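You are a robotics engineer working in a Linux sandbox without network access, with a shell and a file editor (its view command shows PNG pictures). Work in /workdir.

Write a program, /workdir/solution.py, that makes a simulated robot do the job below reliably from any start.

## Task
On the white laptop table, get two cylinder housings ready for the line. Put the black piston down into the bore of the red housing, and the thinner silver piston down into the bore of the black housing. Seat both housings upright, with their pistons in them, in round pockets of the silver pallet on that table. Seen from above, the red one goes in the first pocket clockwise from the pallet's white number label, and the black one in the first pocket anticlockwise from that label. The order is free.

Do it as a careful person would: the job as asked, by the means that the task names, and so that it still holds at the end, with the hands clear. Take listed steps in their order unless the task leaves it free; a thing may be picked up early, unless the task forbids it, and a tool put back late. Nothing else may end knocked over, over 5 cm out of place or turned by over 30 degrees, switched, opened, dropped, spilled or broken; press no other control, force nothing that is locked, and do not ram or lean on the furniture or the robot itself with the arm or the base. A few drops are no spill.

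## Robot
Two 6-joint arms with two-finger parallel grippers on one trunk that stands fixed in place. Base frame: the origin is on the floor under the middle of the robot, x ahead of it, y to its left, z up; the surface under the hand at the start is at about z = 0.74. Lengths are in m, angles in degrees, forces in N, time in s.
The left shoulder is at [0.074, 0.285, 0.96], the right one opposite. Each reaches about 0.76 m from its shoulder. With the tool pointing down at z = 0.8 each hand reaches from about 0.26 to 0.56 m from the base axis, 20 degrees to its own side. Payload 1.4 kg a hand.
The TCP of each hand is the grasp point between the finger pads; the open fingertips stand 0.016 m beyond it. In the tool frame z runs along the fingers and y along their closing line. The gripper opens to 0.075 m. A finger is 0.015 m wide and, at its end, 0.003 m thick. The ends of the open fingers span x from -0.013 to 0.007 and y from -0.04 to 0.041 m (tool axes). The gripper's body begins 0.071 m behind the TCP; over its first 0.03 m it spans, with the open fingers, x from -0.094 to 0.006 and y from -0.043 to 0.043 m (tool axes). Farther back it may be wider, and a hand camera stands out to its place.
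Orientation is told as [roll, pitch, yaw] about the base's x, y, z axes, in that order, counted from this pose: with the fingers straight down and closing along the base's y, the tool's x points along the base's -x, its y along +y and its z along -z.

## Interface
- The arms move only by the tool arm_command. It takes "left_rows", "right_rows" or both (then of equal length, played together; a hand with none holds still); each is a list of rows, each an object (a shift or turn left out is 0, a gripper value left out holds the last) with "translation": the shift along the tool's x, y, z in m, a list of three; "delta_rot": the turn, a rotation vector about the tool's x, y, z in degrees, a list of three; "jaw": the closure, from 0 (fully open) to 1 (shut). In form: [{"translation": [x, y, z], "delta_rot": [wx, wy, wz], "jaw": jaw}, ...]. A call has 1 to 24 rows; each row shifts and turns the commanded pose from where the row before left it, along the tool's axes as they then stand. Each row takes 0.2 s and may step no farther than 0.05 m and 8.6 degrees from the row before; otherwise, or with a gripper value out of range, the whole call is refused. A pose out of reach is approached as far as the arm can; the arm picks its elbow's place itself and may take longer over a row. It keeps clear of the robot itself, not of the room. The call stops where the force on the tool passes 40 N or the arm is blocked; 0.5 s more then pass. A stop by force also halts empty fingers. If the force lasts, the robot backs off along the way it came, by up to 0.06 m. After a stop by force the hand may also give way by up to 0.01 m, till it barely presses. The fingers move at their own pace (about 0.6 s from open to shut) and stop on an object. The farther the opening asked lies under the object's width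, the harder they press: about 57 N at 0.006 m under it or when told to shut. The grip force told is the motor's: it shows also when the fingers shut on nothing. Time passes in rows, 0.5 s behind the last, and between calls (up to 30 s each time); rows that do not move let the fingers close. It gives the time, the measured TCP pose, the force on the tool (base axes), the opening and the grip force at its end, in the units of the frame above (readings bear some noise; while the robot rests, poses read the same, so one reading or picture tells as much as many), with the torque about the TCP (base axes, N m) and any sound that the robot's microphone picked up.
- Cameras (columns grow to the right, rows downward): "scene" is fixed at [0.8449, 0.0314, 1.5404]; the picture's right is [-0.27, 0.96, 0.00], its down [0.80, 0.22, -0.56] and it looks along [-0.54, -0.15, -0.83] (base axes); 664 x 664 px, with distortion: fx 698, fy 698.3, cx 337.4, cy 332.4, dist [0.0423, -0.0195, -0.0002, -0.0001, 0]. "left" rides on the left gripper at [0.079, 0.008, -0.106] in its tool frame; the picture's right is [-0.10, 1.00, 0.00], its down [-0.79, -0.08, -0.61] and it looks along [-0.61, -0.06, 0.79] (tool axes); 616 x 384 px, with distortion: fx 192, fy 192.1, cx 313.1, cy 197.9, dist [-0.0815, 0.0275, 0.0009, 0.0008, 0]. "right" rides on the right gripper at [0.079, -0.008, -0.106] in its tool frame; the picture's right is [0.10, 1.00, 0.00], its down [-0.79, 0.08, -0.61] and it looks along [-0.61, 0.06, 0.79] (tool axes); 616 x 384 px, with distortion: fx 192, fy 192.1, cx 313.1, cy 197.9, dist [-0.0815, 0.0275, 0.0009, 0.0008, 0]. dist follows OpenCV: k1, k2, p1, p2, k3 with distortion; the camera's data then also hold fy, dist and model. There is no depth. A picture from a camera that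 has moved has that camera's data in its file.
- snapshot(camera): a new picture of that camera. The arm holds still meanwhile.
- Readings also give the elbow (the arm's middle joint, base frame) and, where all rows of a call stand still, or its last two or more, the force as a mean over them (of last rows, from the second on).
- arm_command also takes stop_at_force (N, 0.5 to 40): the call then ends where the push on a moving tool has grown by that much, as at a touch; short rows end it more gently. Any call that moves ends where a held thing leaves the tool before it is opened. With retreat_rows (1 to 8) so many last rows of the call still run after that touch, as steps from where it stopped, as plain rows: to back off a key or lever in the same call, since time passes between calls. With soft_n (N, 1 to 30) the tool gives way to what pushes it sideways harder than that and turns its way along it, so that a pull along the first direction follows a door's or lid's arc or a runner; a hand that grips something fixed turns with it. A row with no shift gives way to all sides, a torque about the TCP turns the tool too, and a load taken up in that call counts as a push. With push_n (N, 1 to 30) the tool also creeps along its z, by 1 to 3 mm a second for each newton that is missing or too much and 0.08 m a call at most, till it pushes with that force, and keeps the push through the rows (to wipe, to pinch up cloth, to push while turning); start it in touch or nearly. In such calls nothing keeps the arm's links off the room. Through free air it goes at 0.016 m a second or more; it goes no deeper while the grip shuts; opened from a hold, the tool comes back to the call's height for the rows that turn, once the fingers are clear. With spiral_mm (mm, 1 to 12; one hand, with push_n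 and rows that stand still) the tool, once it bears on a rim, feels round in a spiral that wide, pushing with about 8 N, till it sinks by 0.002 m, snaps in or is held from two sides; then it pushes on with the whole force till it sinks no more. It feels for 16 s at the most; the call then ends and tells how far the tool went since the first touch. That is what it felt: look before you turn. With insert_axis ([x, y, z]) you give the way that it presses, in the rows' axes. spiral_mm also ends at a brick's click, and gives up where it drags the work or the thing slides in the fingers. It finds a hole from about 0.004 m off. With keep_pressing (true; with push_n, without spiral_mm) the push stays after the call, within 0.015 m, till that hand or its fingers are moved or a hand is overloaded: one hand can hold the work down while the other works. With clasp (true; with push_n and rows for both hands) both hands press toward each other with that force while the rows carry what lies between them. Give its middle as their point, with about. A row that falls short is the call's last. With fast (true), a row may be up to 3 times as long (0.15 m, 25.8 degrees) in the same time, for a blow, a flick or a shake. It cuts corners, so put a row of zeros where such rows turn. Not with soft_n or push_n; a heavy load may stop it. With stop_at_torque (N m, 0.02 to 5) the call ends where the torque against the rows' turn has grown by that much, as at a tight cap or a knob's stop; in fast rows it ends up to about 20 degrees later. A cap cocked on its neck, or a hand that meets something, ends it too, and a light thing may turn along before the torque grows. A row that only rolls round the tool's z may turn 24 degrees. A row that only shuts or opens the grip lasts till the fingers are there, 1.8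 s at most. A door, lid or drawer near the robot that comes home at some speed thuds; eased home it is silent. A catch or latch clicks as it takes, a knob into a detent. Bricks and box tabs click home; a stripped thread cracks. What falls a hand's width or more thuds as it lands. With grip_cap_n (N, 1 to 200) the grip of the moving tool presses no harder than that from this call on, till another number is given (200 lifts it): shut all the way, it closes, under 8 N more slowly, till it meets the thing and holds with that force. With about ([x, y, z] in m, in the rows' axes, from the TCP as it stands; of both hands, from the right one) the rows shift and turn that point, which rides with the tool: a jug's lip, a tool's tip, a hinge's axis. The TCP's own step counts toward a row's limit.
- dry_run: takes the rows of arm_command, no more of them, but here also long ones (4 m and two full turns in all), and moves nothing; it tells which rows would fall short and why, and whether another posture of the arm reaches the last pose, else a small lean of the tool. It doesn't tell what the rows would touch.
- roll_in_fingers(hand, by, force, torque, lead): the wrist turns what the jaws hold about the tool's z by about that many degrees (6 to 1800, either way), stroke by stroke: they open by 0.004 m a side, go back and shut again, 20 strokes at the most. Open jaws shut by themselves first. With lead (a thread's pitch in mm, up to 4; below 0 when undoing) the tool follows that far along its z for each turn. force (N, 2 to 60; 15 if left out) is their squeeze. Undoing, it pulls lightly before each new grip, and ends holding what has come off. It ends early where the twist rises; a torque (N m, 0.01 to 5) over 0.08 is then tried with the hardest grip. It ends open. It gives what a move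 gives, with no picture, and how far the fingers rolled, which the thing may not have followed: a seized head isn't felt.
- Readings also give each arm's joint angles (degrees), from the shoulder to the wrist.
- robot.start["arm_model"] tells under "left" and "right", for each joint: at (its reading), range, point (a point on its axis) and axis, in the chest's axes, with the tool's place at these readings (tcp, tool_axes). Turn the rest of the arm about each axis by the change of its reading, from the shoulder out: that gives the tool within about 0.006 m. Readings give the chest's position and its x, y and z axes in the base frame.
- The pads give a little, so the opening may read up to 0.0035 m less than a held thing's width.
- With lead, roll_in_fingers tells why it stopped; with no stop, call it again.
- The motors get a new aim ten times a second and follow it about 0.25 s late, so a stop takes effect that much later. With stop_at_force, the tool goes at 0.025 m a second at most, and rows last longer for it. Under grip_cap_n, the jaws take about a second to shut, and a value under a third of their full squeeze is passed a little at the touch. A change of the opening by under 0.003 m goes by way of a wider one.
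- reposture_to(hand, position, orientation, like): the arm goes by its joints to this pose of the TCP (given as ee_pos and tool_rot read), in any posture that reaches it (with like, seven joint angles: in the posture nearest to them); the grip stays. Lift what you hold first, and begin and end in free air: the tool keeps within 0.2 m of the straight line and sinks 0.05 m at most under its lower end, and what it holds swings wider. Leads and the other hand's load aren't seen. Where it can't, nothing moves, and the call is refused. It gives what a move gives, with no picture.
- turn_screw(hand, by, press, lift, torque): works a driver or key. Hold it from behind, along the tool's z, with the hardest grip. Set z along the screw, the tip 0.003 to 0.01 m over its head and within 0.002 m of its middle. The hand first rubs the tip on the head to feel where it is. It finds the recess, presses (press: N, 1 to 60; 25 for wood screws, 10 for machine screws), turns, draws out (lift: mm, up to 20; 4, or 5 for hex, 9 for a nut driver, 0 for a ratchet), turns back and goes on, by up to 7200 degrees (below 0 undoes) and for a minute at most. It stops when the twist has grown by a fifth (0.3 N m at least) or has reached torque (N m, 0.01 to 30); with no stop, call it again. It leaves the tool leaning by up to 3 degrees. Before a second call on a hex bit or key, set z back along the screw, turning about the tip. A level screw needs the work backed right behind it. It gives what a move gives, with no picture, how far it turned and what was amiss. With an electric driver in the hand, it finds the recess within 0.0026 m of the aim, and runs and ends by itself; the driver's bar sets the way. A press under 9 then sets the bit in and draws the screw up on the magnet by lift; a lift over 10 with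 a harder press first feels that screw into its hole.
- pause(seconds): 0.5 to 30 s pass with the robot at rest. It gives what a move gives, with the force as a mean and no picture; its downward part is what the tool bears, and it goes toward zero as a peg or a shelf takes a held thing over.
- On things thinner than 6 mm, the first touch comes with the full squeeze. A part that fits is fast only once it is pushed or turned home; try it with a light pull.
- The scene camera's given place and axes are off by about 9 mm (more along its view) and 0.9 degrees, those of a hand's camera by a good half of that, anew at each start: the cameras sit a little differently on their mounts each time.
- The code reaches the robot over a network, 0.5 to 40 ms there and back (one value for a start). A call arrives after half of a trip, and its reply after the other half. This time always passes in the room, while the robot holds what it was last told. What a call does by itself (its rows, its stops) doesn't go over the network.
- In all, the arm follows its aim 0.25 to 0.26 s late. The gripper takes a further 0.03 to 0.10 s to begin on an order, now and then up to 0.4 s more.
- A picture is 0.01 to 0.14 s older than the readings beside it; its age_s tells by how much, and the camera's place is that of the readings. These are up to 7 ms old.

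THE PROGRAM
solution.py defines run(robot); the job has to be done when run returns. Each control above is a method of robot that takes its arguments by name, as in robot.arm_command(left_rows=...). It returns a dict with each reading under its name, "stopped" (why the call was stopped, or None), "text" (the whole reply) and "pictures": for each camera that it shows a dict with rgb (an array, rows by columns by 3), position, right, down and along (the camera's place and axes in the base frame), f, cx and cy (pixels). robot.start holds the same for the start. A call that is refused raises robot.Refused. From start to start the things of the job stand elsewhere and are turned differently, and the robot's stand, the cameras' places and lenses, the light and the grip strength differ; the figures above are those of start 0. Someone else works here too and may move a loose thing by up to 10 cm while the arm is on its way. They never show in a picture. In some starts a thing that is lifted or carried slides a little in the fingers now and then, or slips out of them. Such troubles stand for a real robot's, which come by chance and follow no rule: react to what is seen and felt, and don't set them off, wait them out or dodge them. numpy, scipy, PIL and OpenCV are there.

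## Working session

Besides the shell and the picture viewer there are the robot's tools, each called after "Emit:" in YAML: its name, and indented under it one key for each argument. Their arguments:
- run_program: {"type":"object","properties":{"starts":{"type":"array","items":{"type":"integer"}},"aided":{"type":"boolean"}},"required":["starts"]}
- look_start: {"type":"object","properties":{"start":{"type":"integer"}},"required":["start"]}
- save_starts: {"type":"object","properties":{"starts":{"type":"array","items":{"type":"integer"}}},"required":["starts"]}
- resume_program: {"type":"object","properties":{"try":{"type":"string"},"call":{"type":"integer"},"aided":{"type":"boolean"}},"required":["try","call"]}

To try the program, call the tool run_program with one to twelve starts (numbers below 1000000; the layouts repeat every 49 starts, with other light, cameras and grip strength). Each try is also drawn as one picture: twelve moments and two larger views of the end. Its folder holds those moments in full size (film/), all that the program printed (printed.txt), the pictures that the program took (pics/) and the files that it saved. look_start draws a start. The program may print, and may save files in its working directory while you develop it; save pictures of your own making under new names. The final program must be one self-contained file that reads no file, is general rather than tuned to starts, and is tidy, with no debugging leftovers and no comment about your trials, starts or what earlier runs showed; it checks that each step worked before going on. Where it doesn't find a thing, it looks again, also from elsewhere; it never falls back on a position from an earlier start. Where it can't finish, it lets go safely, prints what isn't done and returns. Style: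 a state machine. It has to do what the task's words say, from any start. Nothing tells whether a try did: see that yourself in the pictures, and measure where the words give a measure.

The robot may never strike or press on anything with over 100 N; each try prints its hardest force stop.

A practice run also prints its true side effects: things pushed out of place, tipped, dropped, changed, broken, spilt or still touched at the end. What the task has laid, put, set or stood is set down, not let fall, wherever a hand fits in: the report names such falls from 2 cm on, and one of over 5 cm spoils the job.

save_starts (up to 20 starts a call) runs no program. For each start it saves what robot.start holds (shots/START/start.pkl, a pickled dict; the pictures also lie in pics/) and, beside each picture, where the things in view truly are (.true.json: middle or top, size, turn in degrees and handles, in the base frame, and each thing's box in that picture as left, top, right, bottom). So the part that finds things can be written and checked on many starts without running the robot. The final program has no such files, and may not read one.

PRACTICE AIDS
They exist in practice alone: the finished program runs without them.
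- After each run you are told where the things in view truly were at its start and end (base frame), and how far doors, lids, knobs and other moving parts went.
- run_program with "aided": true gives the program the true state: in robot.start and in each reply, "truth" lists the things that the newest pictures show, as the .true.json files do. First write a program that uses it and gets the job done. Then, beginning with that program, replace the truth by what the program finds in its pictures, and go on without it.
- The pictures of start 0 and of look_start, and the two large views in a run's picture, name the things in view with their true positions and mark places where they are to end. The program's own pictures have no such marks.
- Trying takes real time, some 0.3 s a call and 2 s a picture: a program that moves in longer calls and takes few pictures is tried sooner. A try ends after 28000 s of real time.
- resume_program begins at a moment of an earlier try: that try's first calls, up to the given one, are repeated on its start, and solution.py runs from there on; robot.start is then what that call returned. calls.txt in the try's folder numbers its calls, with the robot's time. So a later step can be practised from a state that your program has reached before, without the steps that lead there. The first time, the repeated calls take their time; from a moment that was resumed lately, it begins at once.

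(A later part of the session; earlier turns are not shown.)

Emit:
run_program:
  starts: [38,87,136,234,5,17,24,43]
  aided: true

```text
start 38: the program ran to its end; ended at 388 s after 235 calls; force stops 0; side effects: none; picture: runs/053_start38/film.png
truly, at the start (base frame, m): large piston middle [0.534, 0.423, 0.752], turned -3.0 degrees; housing red top [0.639, 0.286, 0.743], turned -147.0 degrees; small piston middle [0.79, 0.244, 0.752], turned -160.0 degrees; housing black top [0.5, 0.332, 0.743], turned 42.0 degrees; large-bore housing middle [0.639, 0.286, 0.752], turned -157.0 degrees; fourth pocket of pallet 04 top [0.383, 0.045, 0.777], turned -140.0 degrees; small-bore housing middle [0.5, 0.332, 0.752], turned 136.0 degrees; second pocket of pallet 04 top [0.455, -0.039, 0.777], turned -140.0 degrees; carrier pallet middle [0.445, 0.025, 0.76], turned -140.0 degrees; air pressure knob middle [0.263, 0.574, 0.943], turned to 180.0 degrees (shut 0.0, open 240.0); network lead middle [0.434, 0.302, 0.745]; teaching pin middle [0.3, 0.581, 0.805], turned -135.0 degrees; small piston middle [0.401, 0.65, 0.818], turned -135.0 degrees; network plug tab middle [0.604, 0.132, 0.765], turned to -0.0 degrees (shut 0.0, open 18.0); network plug middle [0.603, 0.132, 0.754], turned -47.0 degrees; large piston middle [0.381, 0.67, 0.818], turned -135.0 degrees
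truly, at the end (base frame, m): large piston middle [0.383, 0.043, 0.792], turned -57.0 degrees; housing red top [0.383, 0.044, 0.78], turned 172.0 degrees; small piston middle [0.457, -0.041, 0.792], turned 140.0 degrees; housing black top [0.456, -0.041, 0.78], turned -52.0 degrees; large-bore housing middle [0.383, 0.044, 0.789], turned 162.0 degrees; fourth pocket of pallet 04 top [0.383, 0.043, 0.777], turned -139.0 degrees; small-bore housing middle [0.456, -0.041, 0.789], turned 42.0 degrees; second pocket of pallet 04 top [0.456, -0.04, 0.777], turned -139.0 degrees; network lead middle [0.434, 0.302, 0.745]
truly, parts that move: air pressure knob turns from 0 (shut) to 240 (open) degrees: 180 at the start, 180 to 180 on the way, 180 at the end; network plug tab turns from 0 (shut) to 18 (open) degrees: -0 at the start, -0 to -0 on the way, -0 at the end; laptop lid turns from 0 (shut) to 135 (open) degrees: 125.1 at the start, 50.9 to 125.1 on the way, 122.2 at the end
approach: something holds the arm back
Done: both housings are in their pockets, each with its piston.

start 87: the program ran to its end; ended at 433 s after 277 calls; force stops 0; side effects: none; picture: runs/053_start87/film.png
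truly, at the start (base frame, m): large piston middle [0.534, 0.423, 0.752], turned -3.0 degrees; housing red top [0.639, 0.286, 0.743], turned -147.0 degrees; small piston middle [0.79, 0.244, 0.752], turned -160.0 degrees; housing black top [0.5, 0.332, 0.743], turned 42.0 degrees; large-bore housing middle [0.639, 0.286, 0.752], turned -157.0 degrees; fourth pocket of pallet 04 top [0.383, 0.045, 0.777], turned -140.0 degrees; small-bore housing middle [0.5, 0.332, 0.752], turned 136.0 degrees; second pocket of pallet 04 top [0.455, -0.039, 0.777], turned -140.0 degrees; network lead middle [0.434, 0.302, 0.745]; carrier pallet middle [0.445, 0.025, 0.76], turned -140.0 degrees; teaching pin middle [0.3, 0.581, 0.805], turned -135.0 degrees; small piston middle [0.401, 0.65, 0.818], turned -135.0 degrees; large piston middle [0.381, 0.67, 0.818], turned -135.0 degrees; small piston middle [0.418, 0.668, 0.818], turned -135.0 degrees; network plug tab middle [0.604, 0.132, 0.765], turned to -0.0 degrees (shut 0.0, open 18.0); network plug middle [0.603, 0.132, 0.754], turned -47.0 degrees
truly, at the end (base frame, m): large piston middle [0.386, 0.036, 0.792], turned -47.0 degrees; housing red top [0.386, 0.036, 0.78], turned 177.0 degrees; small piston middle [0.462, -0.045, 0.792], turned 139.0 degrees; housing black top [0.462, -0.045, 0.78], turned 0.0 degrees; large-bore housing middle [0.386, 0.036, 0.789], turned 167.0 degrees; fourth pocket of pallet 04 top [0.387, 0.036, 0.777], turned -137.0 degrees; small-bore housing middle [0.462, -0.045, 0.789], turned 94.0 degrees; second pocket of pallet 04 top [0.462, -0.046, 0.777], turned -137.0 degrees; teaching pin middle [0.3, 0.581, 0.805], turned -135.0 degrees; network lead middle [0.435, 0.302, 0.745]
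truly, parts that move: network plug tab turns from 0 (shut) to 18 (open) degrees: -0 at the start, -0 to -0 on the way, -0 at the end; laptop lid turns from 0 (shut) to 135 (open) degrees: 125.1 at the start, 51.6 to 135 on the way, 121.4 at the end
Done: both housings are in their pockets, each with its piston.

start 136: the program ran to its end; ended at 387 s after 232 calls; force stops 0; side effects: none; picture: runs/053_start136/film.png
truly, at the start (base frame, m): large piston middle [0.535, 0.423, 0.752], turned -3.0 degrees; housing red top [0.639, 0.286, 0.743], turned -147.0 degrees; small piston middle [0.79, 0.244, 0.752], turned -160.0 degrees; housing black top [0.5, 0.332, 0.743], turned 42.0 degrees; large-bore housing middle [0.639, 0.286, 0.752], turned -157.0 degrees; fourth pocket of pallet 04 top [0.383, 0.045, 0.777], turned -140.0 degrees; small-bore housing middle [0.5, 0.332, 0.752], turned 136.0 degrees; second pocket of pallet 04 top [0.455, -0.039, 0.777], turned -140.0 degrees; air pressure knob middle [0.263, 0.574, 0.943], turned to 180.0 degrees (shut 0.0, open 240.0); teaching pin middle [0.3, 0.581, 0.805], turned -135.0 degrees; carrier pallet middle [0.445, 0.025, 0.76], turned -140.0 degrees; large piston middle [0.381, 0.67, 0.818], turned -135.0 degrees; small piston middle [0.401, 0.65, 0.818], turned -135.0 degrees; small piston middle [0.419, 0.668, 0.818], turned -135.0 degrees; large piston middle [0.416, 0.705, 0.818], turned -135.0 degrees; small piston middle [0.436, 0.685, 0.818], turned -135.0 degrees
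truly, at the end (base frame, m): large piston middle [0.385, 0.037, 0.792], turned -62.0 degrees; housing red top [0.385, 0.037, 0.78], turned 174.0 degrees; small piston middle [0.461, -0.045, 0.792], turned 124.0 degrees; housing black top [0.461, -0.045, 0.78], turned -23.0 degrees; large-bore housing middle [0.385, 0.037, 0.789], turned 164.0 degrees; fourth pocket of pallet 04 top [0.386, 0.036, 0.777], turned -137.0 degrees; small-bore housing middle [0.461, -0.045, 0.789], turned 71.0 degrees; second pocket of pallet 04 top [0.461, -0.045, 0.777], turned -137.0 degrees; air pressure knob middle [0.263, 0.574, 0.943], turned to 180.0 degrees (shut 0.0, open 240.0); network lead middle [0.434, 0.302, 0.745]
truly, parts that move: air pressure knob turns from 0 (shut) to 240 (open) degrees: 180 at the start, 180 to 180 on the way, 180 at the end; network plug tab turns from 0 (shut) to 18 (open) degrees: -0 at the start, -0 to -0 on the way, -0 at the end; laptop lid turns from 0 (shut) to 135 (open) degrees: 125.1 at the start, 52.6 to 127.3 on the way, 127.3 at the end
Done: both housings are in their pockets, each with its piston.

start 234: the program ran to its end; ended at 706 s after 381 calls; force stops 3, the hardest at 40 N; side effects: none; picture: runs/053_start234/film.png
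truly, at the start (base frame, m): large piston middle [0.534, 0.423, 0.752], turned -3.0 degrees; housing red top [0.639, 0.286, 0.743], turned -147.0 degrees; small piston middle [0.79, 0.244, 0.752], turned -160.0 degrees; housing black top [0.5, 0.332, 0.743], turned 42.0 degrees; large-bore housing middle [0.639, 0.286, 0.752], turned -157.0 degrees; fourth pocket of pallet 04 top [0.383, 0.045, 0.777], turned -140.0 degrees; small-bore housing middle [0.5, 0.332, 0.752], turned 136.0 degrees; second pocket of pallet 04 top [0.455, -0.039, 0.777], turned -140.0 degrees; air pressure knob middle [0.263, 0.574, 0.943], turned to 180.0 degrees (shut 0.0, open 240.0); carrier pallet middle [0.445, 0.025, 0.76], turned -140.0 degrees; network lead middle [0.434, 0.302, 0.745]; teaching pin middle [0.3, 0.581, 0.805], turned -135.0 degrees; small piston middle [0.401, 0.65, 0.818], turned -135.0 degrees; large piston middle [0.381, 0.67, 0.818], turned -135.0 degrees; small piston middle [0.418, 0.668, 0.818], turned -135.0 degrees; small piston middle [0.436, 0.685, 0.818], turned -135.0 degrees
truly, at the end (base frame, m): large piston middle [0.382, 0.047, 0.792], turned -53.0 degrees; housing red top [0.382, 0.046, 0.78], turned 172.0 degrees; small piston middle [0.812, 0.233, 0.752], turned -156.0 degrees; housing black top [0.455, -0.04, 0.78], turned -4.0 degrees; large-bore housing middle [0.382, 0.046, 0.789], turned 162.0 degrees; fourth pocket of pallet 04 top [0.383, 0.045, 0.777], turned -140.0 degrees; small-bore housing middle [0.455, -0.04, 0.789], turned 90.0 degrees; second pocket of pallet 04 top [0.455, -0.039, 0.777], turned -140.0 degrees; air pressure knob middle [0.263, 0.574, 0.943], turned to 180.0 degrees (shut 0.0, open 240.0); teaching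 pin middle [0.3, 0.581, 0.805], turned -135.0 degrees; network lead middle [0.434, 0.302, 0.745]
truly, parts that move: air pressure knob turns from 0 (shut) to 240 (open) degrees: 180 at the start, 180 to 180 on the way, 180 at the end; network plug tab turns from 0 (shut) to 18 (open) degrees: -0 at the start, -0 to -0 on the way, -0 at the end; laptop lid turns from 0 (shut) to 135 (open) degrees: 125.1 at the start, 85.4 to 125.1 on the way, 124.5 at the end
swing_lid: something holds the arm back
approach: something holds the arm back
grip: stopped in row 1 (left hand): the force on the tool passed its limit at 40 N (the readings are from after the stop); the commanded pose is now the measured one
approach: stopped in row 1 (left hand): the force on the tool passed its limit at 40 N (the readings are from after the stop); the commanded pose is now the measured one
recover: something holds the arm back
approach: something holds the arm back
approach: something holds the arm back
grip: stopped in row 1 (left hand): the force on the tool passed its limit at 40 N (the readings are from after the stop); the commanded pose is now the measured one
approach: something holds the arm back
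Not done: the silver piston is not in its place.

start 5: the program ran to its end; ended at 433 s after 259 calls; force stops 0; side effects: none; picture: runs/053_start5/film.png
truly, at the start (base frame, m): large piston middle [0.684, -0.165, 0.752], turned -119.0 degrees; housing red top [0.556, -0.327, 0.743], turned -42.0 degrees; small piston middle [0.484, -0.46, 0.752], turned 76.0 degrees; housing black top [0.487, -0.14, 0.753], turned 62.0 degrees; large-bore housing middle [0.556, -0.327, 0.752], turned -52.0 degrees; fourth pocket of pallet 04 top [0.293, -0.052, 0.777], turned -136.0 degrees; small-bore housing middle [0.485, -0.141, 0.762], turned 153.0 degrees; second pocket of pallet 04 top [0.37, -0.131, 0.777], turned -136.0 degrees; carrier pallet middle [0.356, -0.068, 0.76], turned -136.0 degrees; network plug tab middle [0.379, -0.285, 0.765], turned to -0.0 degrees (shut 0.0, open 18.0); network plug middle [0.379, -0.285, 0.754], turned -137.0 degrees; laptop middle [0.263, -0.448, 0.752], turned -137.0 degrees; laptop lid middle [0.394, -0.588, 0.869], turned to 125.2 degrees (shut 0.0, open 135.0); network lead middle [0.549, -0.12, 0.746]; large-bore housing middle [0.552, -0.41, 0.752], turned 135.0 degrees
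truly, at the end (base frame, m): large piston middle [0.295, -0.052, 0.792], turned -60.0 degrees; housing red top [0.294, -0.053, 0.78], turned 22.0 degrees; small piston middle [0.373, -0.13, 0.792], turned 26.0 degrees; housing black top [0.373, -0.13, 0.78], turned 1.0 degrees; large-bore housing middle [0.294, -0.053, 0.789], turned 12.0 degrees; fourth pocket of pallet 04 top [0.294, -0.052, 0.777], turned -135.0 degrees; small-bore housing middle [0.373, -0.13, 0.789], turned 95.0 degrees; second pocket of pallet 04 top [0.373, -0.13, 0.777], turned -135.0 degrees; laptop lid middle [0.398, -0.593, 0.864], turned to 128.5 degrees (shut 0.0, open 135.0); laptop middle [0.263, -0.448, 0.752], turned -137.0 degrees; network plug tab middle [0.379, -0.285, 0.765], turned to -0.0 degrees (shut 0.0, open 18.0); network plug middle [0.379, -0.285, 0.754], turned -137.0 degrees
truly, parts that move: network plug tab turns from 0 (shut) to 18 (open) degrees: -0 at the start, -0 to -0 on the way, -0 at the end; laptop lid turns from 0 (shut) to 135 (open) degrees: 125.2 at the start, 79.7 to 128.5 on the way, 128.5 at the end; air pressure knob turns from 0 (shut) to 240 (open) degrees: 180 at the start, 180 to 180 on the way, 180 at the end
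the black housing is not seated
Done: both housings are in their pockets, each with its piston.

start 17: the program ran to its end; ended at 382 s after 212 calls; force stops 0; side effects: none; picture: runs/053_start17/film.png
truly, at the start (base frame, m): large piston middle [0.618, -0.303, 0.752], turned 169.0 degrees; housing red top [0.524, -0.284, 0.743], turned 147.0 degrees; small piston middle [0.477, -0.419, 0.752], turned -40.0 degrees; housing black top [0.464, -0.256, 0.743], turned -4.0 degrees; large-bore housing middle [0.524, -0.284, 0.752], turned 137.0 degrees; fourth pocket of pallet 04 top [0.343, -0.027, 0.777], turned -93.0 degrees; small-bore housing middle [0.464, -0.256, 0.752], turned 90.0 degrees; second pocket of pallet 04 top [0.453, -0.033, 0.777], turned -93.0 degrees; laptop lid middle [0.358, -0.553, 0.869], turned to 125.1 degrees (shut 0.0, open 135.0); laptop middle [0.228, -0.413, 0.752], turned -137.0 degrees; carrier pallet middle [0.4, 0.004, 0.76], turned -93.0 degrees; network plug tab middle [0.344, -0.25, 0.765], turned to -0.0 degrees (shut 0.0, open 18.0); network plug middle [0.344, -0.25, 0.754], turned -137.0 degrees; charging plug middle [0.235, -0.597, 0.752], turned -137.0 degrees; large-bore housing middle [0.516, -0.375, 0.752], turned 135.0 degrees; network lead middle [0.514, -0.081, 0.745]
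truly, at the end (base frame, m): large piston middle [0.344, -0.028, 0.792], turned -145.0 degrees; housing red top [0.345, -0.028, 0.78], turned -169.0 degrees; small piston middle [0.455, -0.031, 0.792], turned -33.0 degrees; housing black top [0.455, -0.031, 0.78], turned 26.0 degrees; large-bore housing middle [0.345, -0.028, 0.789], turned -179.0 degrees; fourth pocket of pallet 04 top [0.345, -0.027, 0.777], turned -92.0 degrees; small-bore housing middle [0.455, -0.031, 0.789], turned 120.0 degrees; second pocket of pallet 04 top [0.456, -0.031, 0.777], turned -92.0 degrees; laptop lid middle [0.359, -0.554, 0.867], turned to 126.0 degrees (shut 0.0, open 135.0); laptop middle [0.228, -0.413, 0.752], turned -137.0 degrees; network plug tab middle [0.344, -0.25, 0.765], turned to -0.0 degrees (shut 0.0, open 18.0); network plug middle [0.344, -0.25, 0.754], turned -137.0 degrees; charging plug middle [0.235, -0.597, 0.752], turned -137.0 degrees; large-bore housing middle [0.516, -0.375, 0.752], turned 135.0 degrees
truly, parts that move: laptop lid turns from 0 (shut) to 135 (open) degrees: 125.1 at the start, 80.9 to 126 on the way, 126 at the end; network plug tab turns from 0 (shut) to 18 (open) degrees: -0 at the start, -0 to -0 on the way, -0 at the end; air pressure knob turns from 0 (shut) to 240 (open) degrees: 180 at the start, 180 to 180 on the way, 180 at the end
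Done: both housings are in their pockets, each with its piston.

start 24: the program ran to its end; ended at 214 s after 163 calls; force stops 0; side effects: none; picture: runs/053_start24/film.png
truly, at the start (base frame, m): large piston middle [0.741, -0.13, 0.752], turned -40.0 degrees; housing red top [0.561, -0.257, 0.743], turned -174.0 degrees; small piston middle [0.535, -0.322, 0.752], turned -43.0 degrees; housing black top [0.605, -0.325, 0.743], turned -173.0 degrees; large-bore housing middle [0.561, -0.257, 0.752], turned 176.0 degrees; fourth pocket of pallet 04 top [0.399, -0.168, 0.777], turned -43.0 degrees; small-bore housing middle [0.605, -0.325, 0.752], turned -79.0 degrees; second pocket of pallet 04 top [0.475, -0.087, 0.777], turned -43.0 degrees; laptop lid middle [0.394, -0.588, 0.869], turned to 125.1 degrees (shut 0.0, open 135.0); network plug tab middle [0.379, -0.285, 0.765], turned to -0.0 degrees (shut 0.0, open 18.0); laptop middle [0.263, -0.448, 0.752], turned -137.0 degrees; network plug middle [0.379, -0.285, 0.754], turned -137.0 degrees; large-bore housing middle [0.552, -0.41, 0.752], turned 135.0 degrees; carrier pallet middle [0.412, -0.104, 0.76], turned -43.0 degrees; network lead middle [0.549, -0.116, 0.745]
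truly, at the end (base frame, m): large piston middle [0.398, -0.167, 0.792], turned -17.0 degrees; housing red top [0.399, -0.167, 0.78], turned -146.0 degrees; small piston middle [0.475, -0.086, 0.792], turned -8.0 degrees; housing black top [0.475, -0.086, 0.78], turned -134.0 degrees; large-bore housing middle [0.399, -0.167, 0.789], turned -156.0 degrees; fourth pocket of pallet 04 top [0.399, -0.168, 0.777], turned -43.0 degrees; small-bore housing middle [0.475, -0.086, 0.789], turned -40.0 degrees; second pocket of pallet 04 top [0.475, -0.087, 0.777], turned -43.0 degrees; laptop lid middle [0.394, -0.588, 0.869], turned to 125.1 degrees (shut 0.0, open 135.0); laptop middle [0.263, -0.448, 0.752], turned -137.0 degrees; network plug tab middle [0.379, -0.285, 0.765], turned to -0.0 degrees (shut 0.0, open 18.0); network plug middle [0.379, -0.285, 0.754], turned -137.0 degrees
truly, parts that move: laptop lid turns from 0 (shut) to 135 (open) degrees: 125.1 at the start, 125.1 to 125.1 on the way, 125.1 at the end; network plug tab turns from 0 (shut) to 18 (open) degrees: -0 at the start, -0 to -0 on the way, -0 at the end; air pressure knob turns from 0 (shut) to 240 (open) degrees: 180 at the start, 180 to 180 on the way, 180 at the end
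Done: both housings are in their pockets, each with its piston.

start 43: the program ran to its end; ended at 289 s after 174 calls; force stops 0; side effects: none; picture: runs/053_start43/film.png
truly, at the start (base frame, m): large piston middle [0.681, -0.257, 0.752], turned 155.0 degrees; housing red top [0.59, -0.295, 0.743], turned 39.0 degrees; small piston middle [0.518, -0.48, 0.752], turned -155.0 degrees; housing black top [0.459, -0.245, 0.743], turned -116.0 degrees; large-bore housing middle [0.59, -0.295, 0.752], turned 29.0 degrees; fourth pocket of pallet 04 top [0.415, 0.091, 0.777], turned 130.0 degrees; small-bore housing middle [0.459, -0.245, 0.752], turned -22.0 degrees; second pocket of pallet 04 top [0.33, 0.02, 0.777], turned 130.0 degrees; network plug tab middle [0.379, -0.285, 0.765], turned to -0.0 degrees (shut 0.0, open 18.0); network plug middle [0.379, -0.285, 0.754], turned -137.0 degrees; carrier pallet middle [0.394, 0.029, 0.76], turned 130.0 degrees; laptop middle [0.263, -0.448, 0.752], turned -137.0 degrees; laptop lid middle [0.394, -0.588, 0.869], turned to 125.1 degrees (shut 0.0, open 135.0); large-bore housing middle [0.552, -0.41, 0.752], turned 135.0 degrees; network lead middle [0.549, -0.116, 0.745]; charging lead middle [0.405, -0.689, 0.745]
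truly, at the end (base frame, m): large piston middle [0.414, 0.09, 0.792], turned -163.0 degrees; housing red top [0.415, 0.09, 0.78], turned 86.0 degrees; small piston middle [0.33, 0.02, 0.792], turned -114.0 degrees; housing black top [0.33, 0.02, 0.78], turned -53.0 degrees; large-bore housing middle [0.415, 0.09, 0.789], turned 76.0 degrees; fourth pocket of pallet 04 top [0.415, 0.091, 0.777], turned 130.0 degrees; small-bore housing middle [0.33, 0.02, 0.789], turned 41.0 degrees; second pocket of pallet 04 top [0.33, 0.02, 0.777], turned 130.0 degrees; laptop lid middle [0.387, -0.581, 0.875], turned to 119.9 degrees (shut 0.0, open 135.0); laptop middle [0.263, -0.448, 0.752], turned -137.0 degrees; network plug tab middle [0.379, -0.285, 0.765], turned to -0.0 degrees (shut 0.0, open 18.0); network plug middle [0.379, -0.285, 0.754], turned -137.0 degrees
truly, parts that move: network plug tab turns from 0 (shut) to 18 (open) degrees: -0 at the start, -0 to -0 on the way, -0 at the end; laptop lid turns from 0 (shut) to 135 (open) degrees: 125.1 at the start, 80 to 125.2 on the way, 119.9 at the end; air pressure knob turns from 0 (shut) to 240 (open) degrees: 180 at the start, 180 to 180 on the way, 180 at the end
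Done: both housings are in their pockets, each with its piston.
```

```bash
cp /workdir/dev/bak/solution_clean_048.py /workdir/solution.py
```

```text
(no output)
```

```bash
cd /workdir/dev && cp -r src bak/src_053; awk '/tip_lid/{f=1} f' /workdir/runs/053_start234/log.txt | grep -vE "^      |correct" | cut -c1-170 | head -130
```

```text
 232.9 c138 tip_lid silver piston l w12.7 q[-39.  51.  67.  23.  -2.  -2.] cpu56
 232.9 c138 choose silver piston l w12.7 q[-39.  51.  67.  23.  -2.  -2.] cpu56
 232.9 c138 sight_lid silver piston l w12.7 q[-39.  51.  67.  23.  -2.  -2.] cpu56
    short by 9 [ 0.3  0.1 -1.4  0.5  0.2 -0.1]
    look 40 left
    lid True 125.0 cell moved [ 3.1  0.8 -0.4] [('laptop lid', 125.1, [0.906, 0.146, 0.869], None)]
 240.2 c140 swing_lid silver piston l w12.7 q[-10.  29.  77.  21.  -2.  -1.] cpu57
    stroke angle 129.7 [-17.6, 0.1, 2.3] off [ 0.6 -2.8 -0.1]
    stroke angle 87.2 [9.3, 3.4, -3.5] off [23.1 -9.9 -0.4]
    stroke angle 79.5 [7.1, 5.8, -3.1] off [23.2 -8.8 -0.4]
    stroke angle 77.5 [4.0, 4.7, -2.3] off [22.7 -8.3 -0.4]
    stroke angle 77.5 [4.0, 4.7, -2.3] off [22.7 -8.3 -0.4]
    PRINT swing_lid: something holds the arm back
 255.8 c148 recover silver piston l w74.8 q[ -6.  51.  89. -48.  11.   4.] cpu57
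    anchored None
    anchored None
 261.2 c154 choose silver piston l w74.9 q[ -5.  36. 110. -56.  17.   4.] cpu57
 261.2 c154 search silver piston l w74.9 q[ -5.  36. 110. -56.  17.   4.] cpu57
    look 41 scene
    discover silver piston True [793.4 255.1 740. ] 0
 268.9 c157 choose silver piston l w74.9 q[ 30. -25.  95.  70.   0.  -0.] cpu60
 268.9 c157 examine silver piston l w74.9 q[ 30. -25.  95.  70.   0.  -0.] cpu61
    look 42 left
    part True moved [-2.2 -4.9  0. ] tilt 0
    laptop moved [0. 0. 0.]
 279.0 c160 choose silver piston l w74.9 q[ 2. 42. 70. 25. 12. 15.] cpu61
 279.0 c160 approach silver piston l w74.9 q[ 2. 42. 70. 25. 12. 15.] cpu72
    grasp cost 31.7 lean 50 skew -45 far [-12.2  40.6  42.4] at [791.2 250.2 740. ] tilt 0
    look 43 left
    part True moved [0.4 0.  0. ] tilt 0
    look 44 left
    part True moved [-0.5 -0.3  0. ] tilt 0
    short by 10 [-0.6  0.3  0.2  0.1  0.2  0. ]
    look 45 left
    part None moved [0. 0. 0.] tilt 0
    short by 8 [-0.5  0.5 -0.5  0.8  0.3  0.1]
    short by 8 [-0.4 -0.4  1.3 -0.2  0.4  0.1]
    short by 9 [-0.4 -0.1  0.4  1.   0.4 -0. ]
 302.9 c172 grip silver piston l w24.7 q[  1.  85.  37. -10.  11. -47.] cpu72
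    grasp error (tool) [-9.9 -2.1  3.6]
    shut () w 6.2 F 0.9 dt 2.7
    short by 19 [ 0.6 -1.3  0.2 -0.9  0.1  0.3]
    short by 11 [ 0.3 -0.3 -0.4 -0.9  0.  -0.1]
 309.8 c178 examine silver piston l w24.4 q[  4.  74.  51.  -9.  16. -44.] cpu72
    look 46 left
    part True moved [-4.  -0.8  0. ] tilt 0
    laptop moved [0. 0. 0.]
 314.0 c180 choose silver piston l w24.4 q[ 0. 49. 77.  2. 14. 12.] cpu73
 314.0 c180 approach silver piston l w24.4 q[ 0. 49. 77.  2. 14. 12.] cpu83
    grasp cost 22.6 lean 53 skew -37 far [-62.8  63.4  78.5] at [787.1 249.1 740. ] tilt 0
    look 47 left
    part True moved [ 0.2 -0.   0. ] tilt 0
    look 48 left
    part True moved [-0. -0.  0.] tilt 0
    PRINT approach: something holds the arm back
 336.2 c189 recover silver piston l w24.0 q[  1.  83.  34.  -4.  16. -34.] cpu84
    anchored None
    short by 13 [ 0.1 -1.1  0.6 -1.2  0.3 -0. ]
    anchored None
 343.3 c196 choose silver piston l w24.4 q[  7.  54.  77. -19.  22. -26.] cpu84
 343.3 c196 approach silver piston l w24.4 q[  7.  54.  77. -19.  22. -26.] cpu93
    grasp cost 25.2 lean 52 skew -43 far [-59.7  73.2  52.6] at [787.3 249.1 740. ] tilt 0
    short by 9 [ 0.2  1.2 -0.7  0.4 -0.1 -0.2]
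    look 49 left
    part True moved [0.1 0.  0. ] tilt 0
    look 50 left
    part True moved [ 0.3 -0.1  0. ] tilt 0
    short by 13 [-0.7  0.6 -0.1  0.9  0.1  0.1]
    look 51 left
    part None moved [0. 0. 0.] tilt 0
    short by 9 [-0.6  0.4 -0.9  1.   0.4  0. ]
    short by 9 [-0.6 -0.4  1.  -0.4  0.4  0. ]
    short by 9 [-0.5 -0.2  0.4  0.5  0.6  0.2]
 363.5 c208 grip silver piston l w24.2 q[  1.  85.  37.  -9.  14. -43.] cpu94
    grasp error (tool) [-9.1  2.4  3.1]
    shut () w 5.7 F 0.1 dt 3.1
    short by 16 [ 0.8 -1.4  0.5 -0.6  1.3  0. ]
    short by 17 [ 0.8 -0.6 -0.1 -1.  -1.1 -0. ]
 372.3 c214 examine silver piston l w23.7 q[  8.  61.  74. -20.  21. -38.] cpu94
    look 52 left
    part True moved [ 2.2 -1.4  0. ] tilt 0
    laptop moved [0. 0. 0.]
 375.7 c216 choose silver piston l w23.7 q[-1. 49. 78.  1. 14. 12.] cpu94
 375.7 c216 approach silver piston l w23.7 q[-1. 49. 78.  1. 14. 12.] cpu104
    grasp cost 33.8 lean 9 skew -52 far [-53.4  71.1  71.4] at [790.  247.6 740. ] tilt 0
    look 53 left
    part True moved [-0.  0.  0.] tilt 0
    look 54 left
    part None moved [0. 0. 0.] tilt 0
    short by 10 [ 0.   0.7 -0.2  1.1 -0.1 -0.1]
    look 55 left
    part None moved [0. 0. 0.] tilt 0
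 399.3 c227 grip silver piston l w23.7 q[ -1.  84.  35.   6.   1. -82.] cpu104
    grasp error (tool) [ 0.  -2.   1.5]
    shut () w 7.1 F 0.3 dt 3.3
    shut () w 0.3 F 0.0 dt 1.7
    short by 12 [-0.1 -1.1  1.1 -1.8 -0.   0.2]
 409.0 c236 examine silver piston l w23.7 q[  6.  59.  70.  -3.   7. -77.] cpu104
    look 56 left
    part True moved [16.3 -4.1  0. ] tilt 0
    laptop moved [0. 0. 0.]
 414.3 c238 choose silver piston l w23.7 q[-0. 49. 78.  1. 14. 12.] cpu105
 414.3 c238 approach silver piston l w23.7 q[-0. 49. 78.  1. 14. 12.] cpu114
    grasp cost 42.4 lean 22 skew -56 far [-44.4  77.3  39.5] at [806.2 243.6 740. ] tilt 0
    look 57 left
    part True moved [-0.1  0.   0. ] tilt 0
    look 58 left
    part None moved [0. 0. 0.] tilt 0
    short by 14 [-0.   1.7 -1.9  2.2 -0.1  0.2]
    look 59 left
    part None moved [0. 0. 0.] tilt 0
    short by 17 [ 0.   1.1 -1.1  3.   0.2  0. ]
 437.1 c249 grip silver piston l w24.5 q[ -1.  90.  27.   0.   5. -73.] cpu115
    grasp error (tool) [-1.6 -3.3  3.7]
    STOP/SOUND stopped in row 1 (left hand): the force on the tool passed its limit at 40 N (the readings are from after the stop); the commanded pose is now the measured
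    PRINT grip: stopped in row 1 (left hand): the force on the tool passed its limit at 40 N (the readings are from after the stop); the commanded pose is now the measure
 441.2 c251 recover silver piston l w7.9 q[ -0.  91.  28.  -1.   5. -74.] cpu115
    anchored None
    short by 23 [ 0.  -2.3  1.8 -2.5  0.  -0.3]
    anchored None
 448.7 c258 choose silver piston l w23.5 q[  7.  65.  66. -12.  11. -70.] cpu115
 448.7 c258 examine silver piston l w23.5 q[  7.  65.  66. -12.  11. -70.] cpu115
    look 60 left
    part True moved [5.2 1.2 0. ] tilt 0
    laptop moved [0. 0. 0.]
 454.1 c260 choose silver piston l w23.5 q[ 1. 46. 66. 27. 12. 16.] cpu115
 454.1 c260 approach silver piston l w23.5 q[ 1. 46. 66. 27. 12. 16.] cpu124
    grasp cost 45.4 lean 24 skew -59 far [-75.7  77.3  74.9] at [811.4 244.9 740. ] tilt 0
    look 61 left
    part True moved [0.1 0.  0. ] tilt 0
```

```bash
cd /workdir/dev && for r in 38 87 136 43; do echo == $r; grep -E "_lid|    lid|stroke angle|PRINT|approach silver|grasp cost|shut" /workdir/runs/053_start$r/log.txt | awk '/tip_lid/{f=1} f' | cut -c1-140; done
```

```text
== 38
 159.6 c96 tip_lid silver piston l w24.0 q[ 0. 52. 65. 16. 13. 14.] cpu36
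 159.6 c96 sight_lid silver piston l w24.0 q[ 0. 52. 65. 16. 13. 14.] cpu37
    lid True 124.7 cell moved [ 2.  -0.1 -0.2] [('laptop lid', 125.1, [0.906, 0.146, 0.869], None)]
 163.8 c98 swing_lid silver piston l w24.0 q[-9. 30. 75. 22. -1. -1.] cpu38
    stroke angle 129.0 [-18.4, -0.2, 2.1] off [ 0.4 -0.7 -0. ]
    stroke angle 64.3 [0.7, 6.1, 4.3] off [25.1 -9.8 -0.4]
    stroke angle 52.7 [0.0, 6.7, 5.1] off [24.3 -8.7 -0.4]
    stroke angle 49.0 [-4.3, 7.9, 6.7] off [21.3 -8.9 -0.4]
    stroke angle 49.0 [-4.3, 7.9, 6.7] off [21.3 -8.9 -0.4]
 187.0 c108 sight_lid silver piston l w74.8 q[-15.  43. 121. -77.   8.  12.] cpu38
    lid False 49.0 cell moved [0. 0. 0.] [('laptop lid', 50.9, [0.798, 0.045, 0.866], None)]
    lid False 49.0 cell moved [0. 0. 0.] [('laptop lid', 50.9, [0.798, 0.045, 0.866], None)]
    lid True 50.4 cell moved [ 1.8 -1.2 -0.2] [('laptop lid', 50.9, [0.798, 0.045, 0.866], None)]
 200.6 c116 approach silver piston l w74.8 q[-1. 53. 62. 17. 13. 14.] cpu51
    grasp cost 12.0 lean 55 skew 19 far [-86.4   8.3  79.1] at [789.7 245.8 740. ] tilt 0
    PRINT approach: something holds the arm back
 229.0 c131 approach silver piston l w24.5 q[ -4.  49.  83. -15.  10.  28.] cpu62
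    grasp cost 14.9 lean 52 skew -31 far [-74.7  46.   53.8] at [790.2 245.5 740. ] tilt 0
    shut () w 7.2 F 23.4 dt 3.3
    shut () w 7.3 F 48.8 dt 2.0
    grasp cost 0.0 lean 35 skew 0 far [ 0.  0. 60.] at [539.6 425.  740. ] tilt 0
    shut () w 7.3 F 36.9 dt 3.4
    shut () w 7.3 F 36.2 dt 1.4
 344.2 c214 sight_lid None l w12.4 q[-43.  47.  70.  34.  -1.  -1.] cpu69
    lid False 50.4 cell moved [0. 0. 0.] [('laptop lid', 50.9, [0.798, 0.045, 0.866], None)]
    lid False 50.4 cell moved [0. 0. 0.] [('laptop lid', 50.9, [0.798, 0.045, 0.866], None)]
    lid True 50.3 cell moved [ 7.8 -1.9 -0. ] [('laptop lid', 50.9, [0.798, 0.045, 0.866], None)]
 355.4 c220 swing_lid None l w12.4 q[-20.  31.  64.  35.  -1.  -1.] cpu70
    stroke angle 45.9 [-4.2, 1.6, 2.1] off [-1.5  1.  -0. ]
    stroke angle 114.0 [-16.4, -4.4, 2.7] off [-16.1   8.2  -0.3]
    stroke angle 120.9 [-4.9, -3.1, 1.1] off [ -6.2 -13.7   0.4]
    stroke angle 123.3 [-2.0, -2.6, 2.4] off [ -1.5 -14.4   0.5]
    stroke angle 123.6 [3.6, -3.3, 0.8] off [ -1.2 -14.    0.5]
 377.8 c231 sight_lid None l w74.9 q[  7.  56.  74. -34.  25.  -2.] cpu70
    lid True 121.8 cell moved [-5.3  2.1  0.8] [('laptop lid', 122.2, [0.903, 0.143, 0.872], None)]
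    PRINT Done: both housings are in their pockets, each with its piston.
== 87
 185.4 c115 tip_lid silver piston l w12.6 q[-5. 52. 68. 12. -1. -1.] cpu44
 185.4 c115 sight_lid silver piston l w12.6 q[-5. 52. 68. 12. -1. -1.] cpu45
    lid True 124.5 cell moved [ 0.3  0.5 -0.1] [('laptop lid', 125.1, [0.906, 0.146, 0.869], None)]
 189.9 c117 swing_lid silver piston l w12.6 q[-9. 31. 72. 23. -1. -1.] cpu45
    stroke angle 130.9 [-17.2, 2.4, 1.9] off [12.1 13.3  0.6]
    stroke angle 60.6 [-0.5, 6.1, 4.0] off [24.4 -3.8 -0.2]
    stroke angle 50.6 [1.7, 7.1, 4.7] off [22.  -2.5 -0.1]
    stroke angle 50.6 [1.7, 7.1, 4.7] off [22.  -2.5 -0.1]
 214.8 c127 sight_lid silver piston l w75.1 q[-15.  44. 120. -77.   6.  11.] cpu45
    lid False 50.6 cell moved [0. 0. 0.] [('laptop lid', 51.6, [0.799, 0.046, 0.867], None)]
    lid False 50.6 cell moved [0. 0. 0.] [('laptop lid', 51.6, [0.799, 0.046, 0.867], None)]
    lid True 50.7 cell moved [ 4.5 -1.  -0.3] [('laptop lid', 51.6, [0.799, 0.046, 0.867], None)]
 228.4 c135 approach silver piston l w75.1 q[-0. 55. 61. 17. 13. 13.] cpu58
    grasp cost 14.0 lean 52 skew -31 far [-71.9  48.7  56.8] at [796.6 246.9 740. ] tilt 0
    shut () w 7.5 F 16.3 dt 2.8
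    shut () w 7.1 F 46.7 dt 1.6
 390.5 c256 sight_lid None l w12.1 q[-42.  33.  95.  30.  -1.  -2.] cpu71
    lid False 50.7 cell moved [0. 0. 0.] [('laptop lid', 51.6, [0.799, 0.046, 0.867], None)]
    lid False 50.7 cell moved [0. 0. 0.] [('laptop lid', 51.6, [0.799, 0.046, 0.867], None)]
    lid True 50.5 cell moved [ 6.5 -0.6 -0. ] [('laptop lid', 51.6, [0.799, 0.046, 0.867], None)]
 399.8 c262 swing_lid None l w12.1 q[-20.  34.  60.  37.  -1.  -1.] cpu73
    stroke angle 47.1 [-4.7, 1.4, 2.8] off [ 0.4  0.7 -0. ]
    stroke angle 111.2 [-17.0, -4.1, 2.2] off [-18.   -2.8   0.1]
    stroke angle 120.1 [-8.4, -4.1, 1.4] off [-11.  -14.5   0.5]
    stroke angle 122.1 [9.7, -3.3, 1.3] off [ -8.4 -23.1   0.8]
    stroke angle 122.5 [3.0, -3.2, 1.7] off [ -6.9 -23.4   0.8]
 423.0 c273 sight_lid None l w75.0 q[  7.  57.  76. -37.  25.  -2.] cpu73
    lid True 121.1 cell moved [-7.8  1.7  0.6] [('laptop lid', 121.4, [0.902, 0.142, 0.873], None)]
    PRINT Done: both housings are in their pockets, each with its piston.
== 136
 202.0 c128 tip_lid silver piston l w12.5 q[-0. 53. 66. 14. 13. 15.] cpu41
 202.0 c128 sight_lid silver piston l w12.5 q[-0. 53. 66. 14. 13. 15.] cpu42
    lid True 125.2 cell moved [ 3.3 -0.5 -0.1] [('laptop lid', 125.1, [0.907, 0.146, 0.869], None)]
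 206.4 c130 swing_lid silver piston l w12.5 q[-9. 49. 50. 27. -1.  1.] cpu42
    stroke angle 127.9 [-17.5, -0.7, 0.7] off [-1.1  5.5  0.2]
    stroke angle 60.3 [1.1, 5.1, 2.6] off [ 25.1 -12.   -0.5]
    stroke angle 51.6 [-3.7, 7.5, 5.6] off [ 25.5 -11.   -0.5]
    stroke angle 50.6 [-6.7, 8.0, 5.3] off [ 24.8 -11.   -0.5]
    stroke angle 50.6 [-6.7, 8.0, 5.3] off [ 24.8 -11.   -0.5]
 230.9 c141 sight_lid silver piston l w74.9 q[-18.  41. 122. -77.   2.  13.] cpu42
    lid False 50.6 cell moved [0. 0. 0.] [('laptop lid', 52.7, [0.8, 0.047, 0.868], None)]
    lid False 50.6 cell moved [0. 0. 0.] [('laptop lid', 52.7, [0.8, 0.047, 0.868], None)]
    lid True 52.8 cell moved [ 1.6 -0.1 -0.1] [('laptop lid', 52.7, [0.8, 0.047, 0.868], None)]
 245.1 c149 approach silver piston l w74.9 q[-0. 53. 64. 16. 13. 15.] cpu54
    grasp cost 12.1 lean 57 skew 19 far [-75.5  19.6  76.7] at [779.4 214.7 740. ] tilt 0
    shut () w 5.1 F 0.1 dt 3.4
 280.8 c170 approach silver piston l w24.2 q[-1. 52. 66. 14. 13. 15.] cpu65
    grasp cost 15.0 lean 53 skew -31 far [-24.8  50.4  53.1] at [782.3 213.3 740. ] tilt 0
    shut () w 7.7 F 19.0 dt 2.7
    shut () w 7.4 F 45.3 dt 1.4
 341.6 c211 sight_lid None l w12.1 q[-43.  23. 113.  11.  -1.  -1.] cpu69
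    lid False 52.8 cell moved [0. 0. 0.] [('laptop lid', 52.6, [0.8, 0.047, 0.868], None)]
    lid False 52.8 cell moved [0. 0. 0.] [('laptop lid', 52.6, [0.8, 0.047, 0.868], None)]
    lid True 52.8 cell moved [ 0.4 -0.1  0.1] [('laptop lid', 52.6, [0.8, 0.047, 0.868], None)]
 352.0 c217 swing_lid None l w12.1 q[-20.  31.  65.  34.  -1.   0.] cpu70
    stroke angle 49.0 [-3.5, 1.3, 2.8] off [-0.4  2.  -0.1]
    stroke angle 117.2 [-17.3, -3.7, 0.8] off [-15.2 -11.3   0.3]
    stroke angle 121.2 [-11.7, -2.7, 3.8] off [-11.6  25.5  -0.8]
    stroke angle 130.7 [-6.2, -2.8, -0.2] off [ -1.  -24.1   0.7]
    stroke angle 130.7 [-6.2, -2.8, -0.2] off [ -1.  -24.1   0.7]
 377.7 c228 sight_lid None l w74.8 q[ 10.  56.  70. -31.  29.  -1.] cpu70
    lid True 127.4 cell moved [ 2.8 -0.5 -0.3] [('laptop lid', 127.3, [0.909, 0.149, 0.866], None)]
    PRINT Done: both housings are in their pockets, each with its piston.
== 43
 162.1 c107 tip_lid silver piston r w12.1 q[-8. 39. 75. 57. 28. 75.] cpu27
 162.1 c107 sight_lid silver piston r w12.1 q[-8. 39. 75. 57. 28. 75.] cpu28
    lid True 125.1 cell moved [-0.1  0.2  0.5] [('laptop lid', 125.1, [0.394, -0.588, 0.869], None)]
 168.1 c109 swing_lid silver piston r w12.1 q[-31. -16. 138.   9.   1.   4.] cpu28
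    stroke angle 129.1 [2.5, -2.8, 3.3] off [-0.9  0.3  0. ]
    stroke angle 81.1 [2.2, -2.9, 3.5] off [-0.8 12.7  0.4]
    stroke angle 78.3 [2.7, -1.7, 3.3] off [-1.6 12.5  0.4]
    stroke angle 78.3 [2.7, -1.7, 3.3] off [-1.6 12.5  0.4]
 191.9 c119 sight_lid silver piston r w74.9 q[-53. -22. 116.  58.  -3.  88.] cpu28
    lid True 78.8 cell moved [ 2.  -1.8 -0.2] [('laptop lid', 80.0, [0.331, -0.521, 0.891], None)]
 198.4 c122 approach silver piston r w74.9 q[-27. -33. 138.  31.   1.   4.] cpu29
    grasp cost 0.6 lean 20 skew 0 far [ 0.  0. 60.] at [ 510.9 -475.   740. ] tilt 0
    shut () w 7.5 F 34.2 dt 3.4
    shut () w 7.5 F 34.5 dt 1.4
 250.6 c159 sight_lid None r w12.6 q[48. 45. 70. 39.  0.  3.] cpu33
    lid True 80.5 cell moved [-4.2  2.5 -1. ] [('laptop lid', 80.0, [0.331, -0.521, 0.891], None)]
 260.0 c162 swing_lid None r w12.6 q[-27. -32. 138.  29.   2.   4.] cpu33
    stroke angle 76.3 [-1.2, 0.4, -0.4] off [-1.3 -2.1  0. ]
    stroke angle 122.7 [-4.3, 5.9, -1.4] off [ 0.8 -3.   0.1]
    stroke angle 125.9 [-5.9, 7.6, -3.3] off [ 1.  -1.3  0. ]
    stroke angle 125.9 [-5.9, 7.6, -3.3] off [ 1.  -1.3  0. ]
 280.8 c171 sight_lid None r w74.9 q[-49.  25.  60.  72.  -1. -88.] cpu33
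    lid True 124.8 cell moved [4.9 0.5 0.1] [('laptop lid', 119.9, [0.387, -0.581, 0.875], None)]
    PRINT Done: both housings are in their pockets, each with its piston.
```

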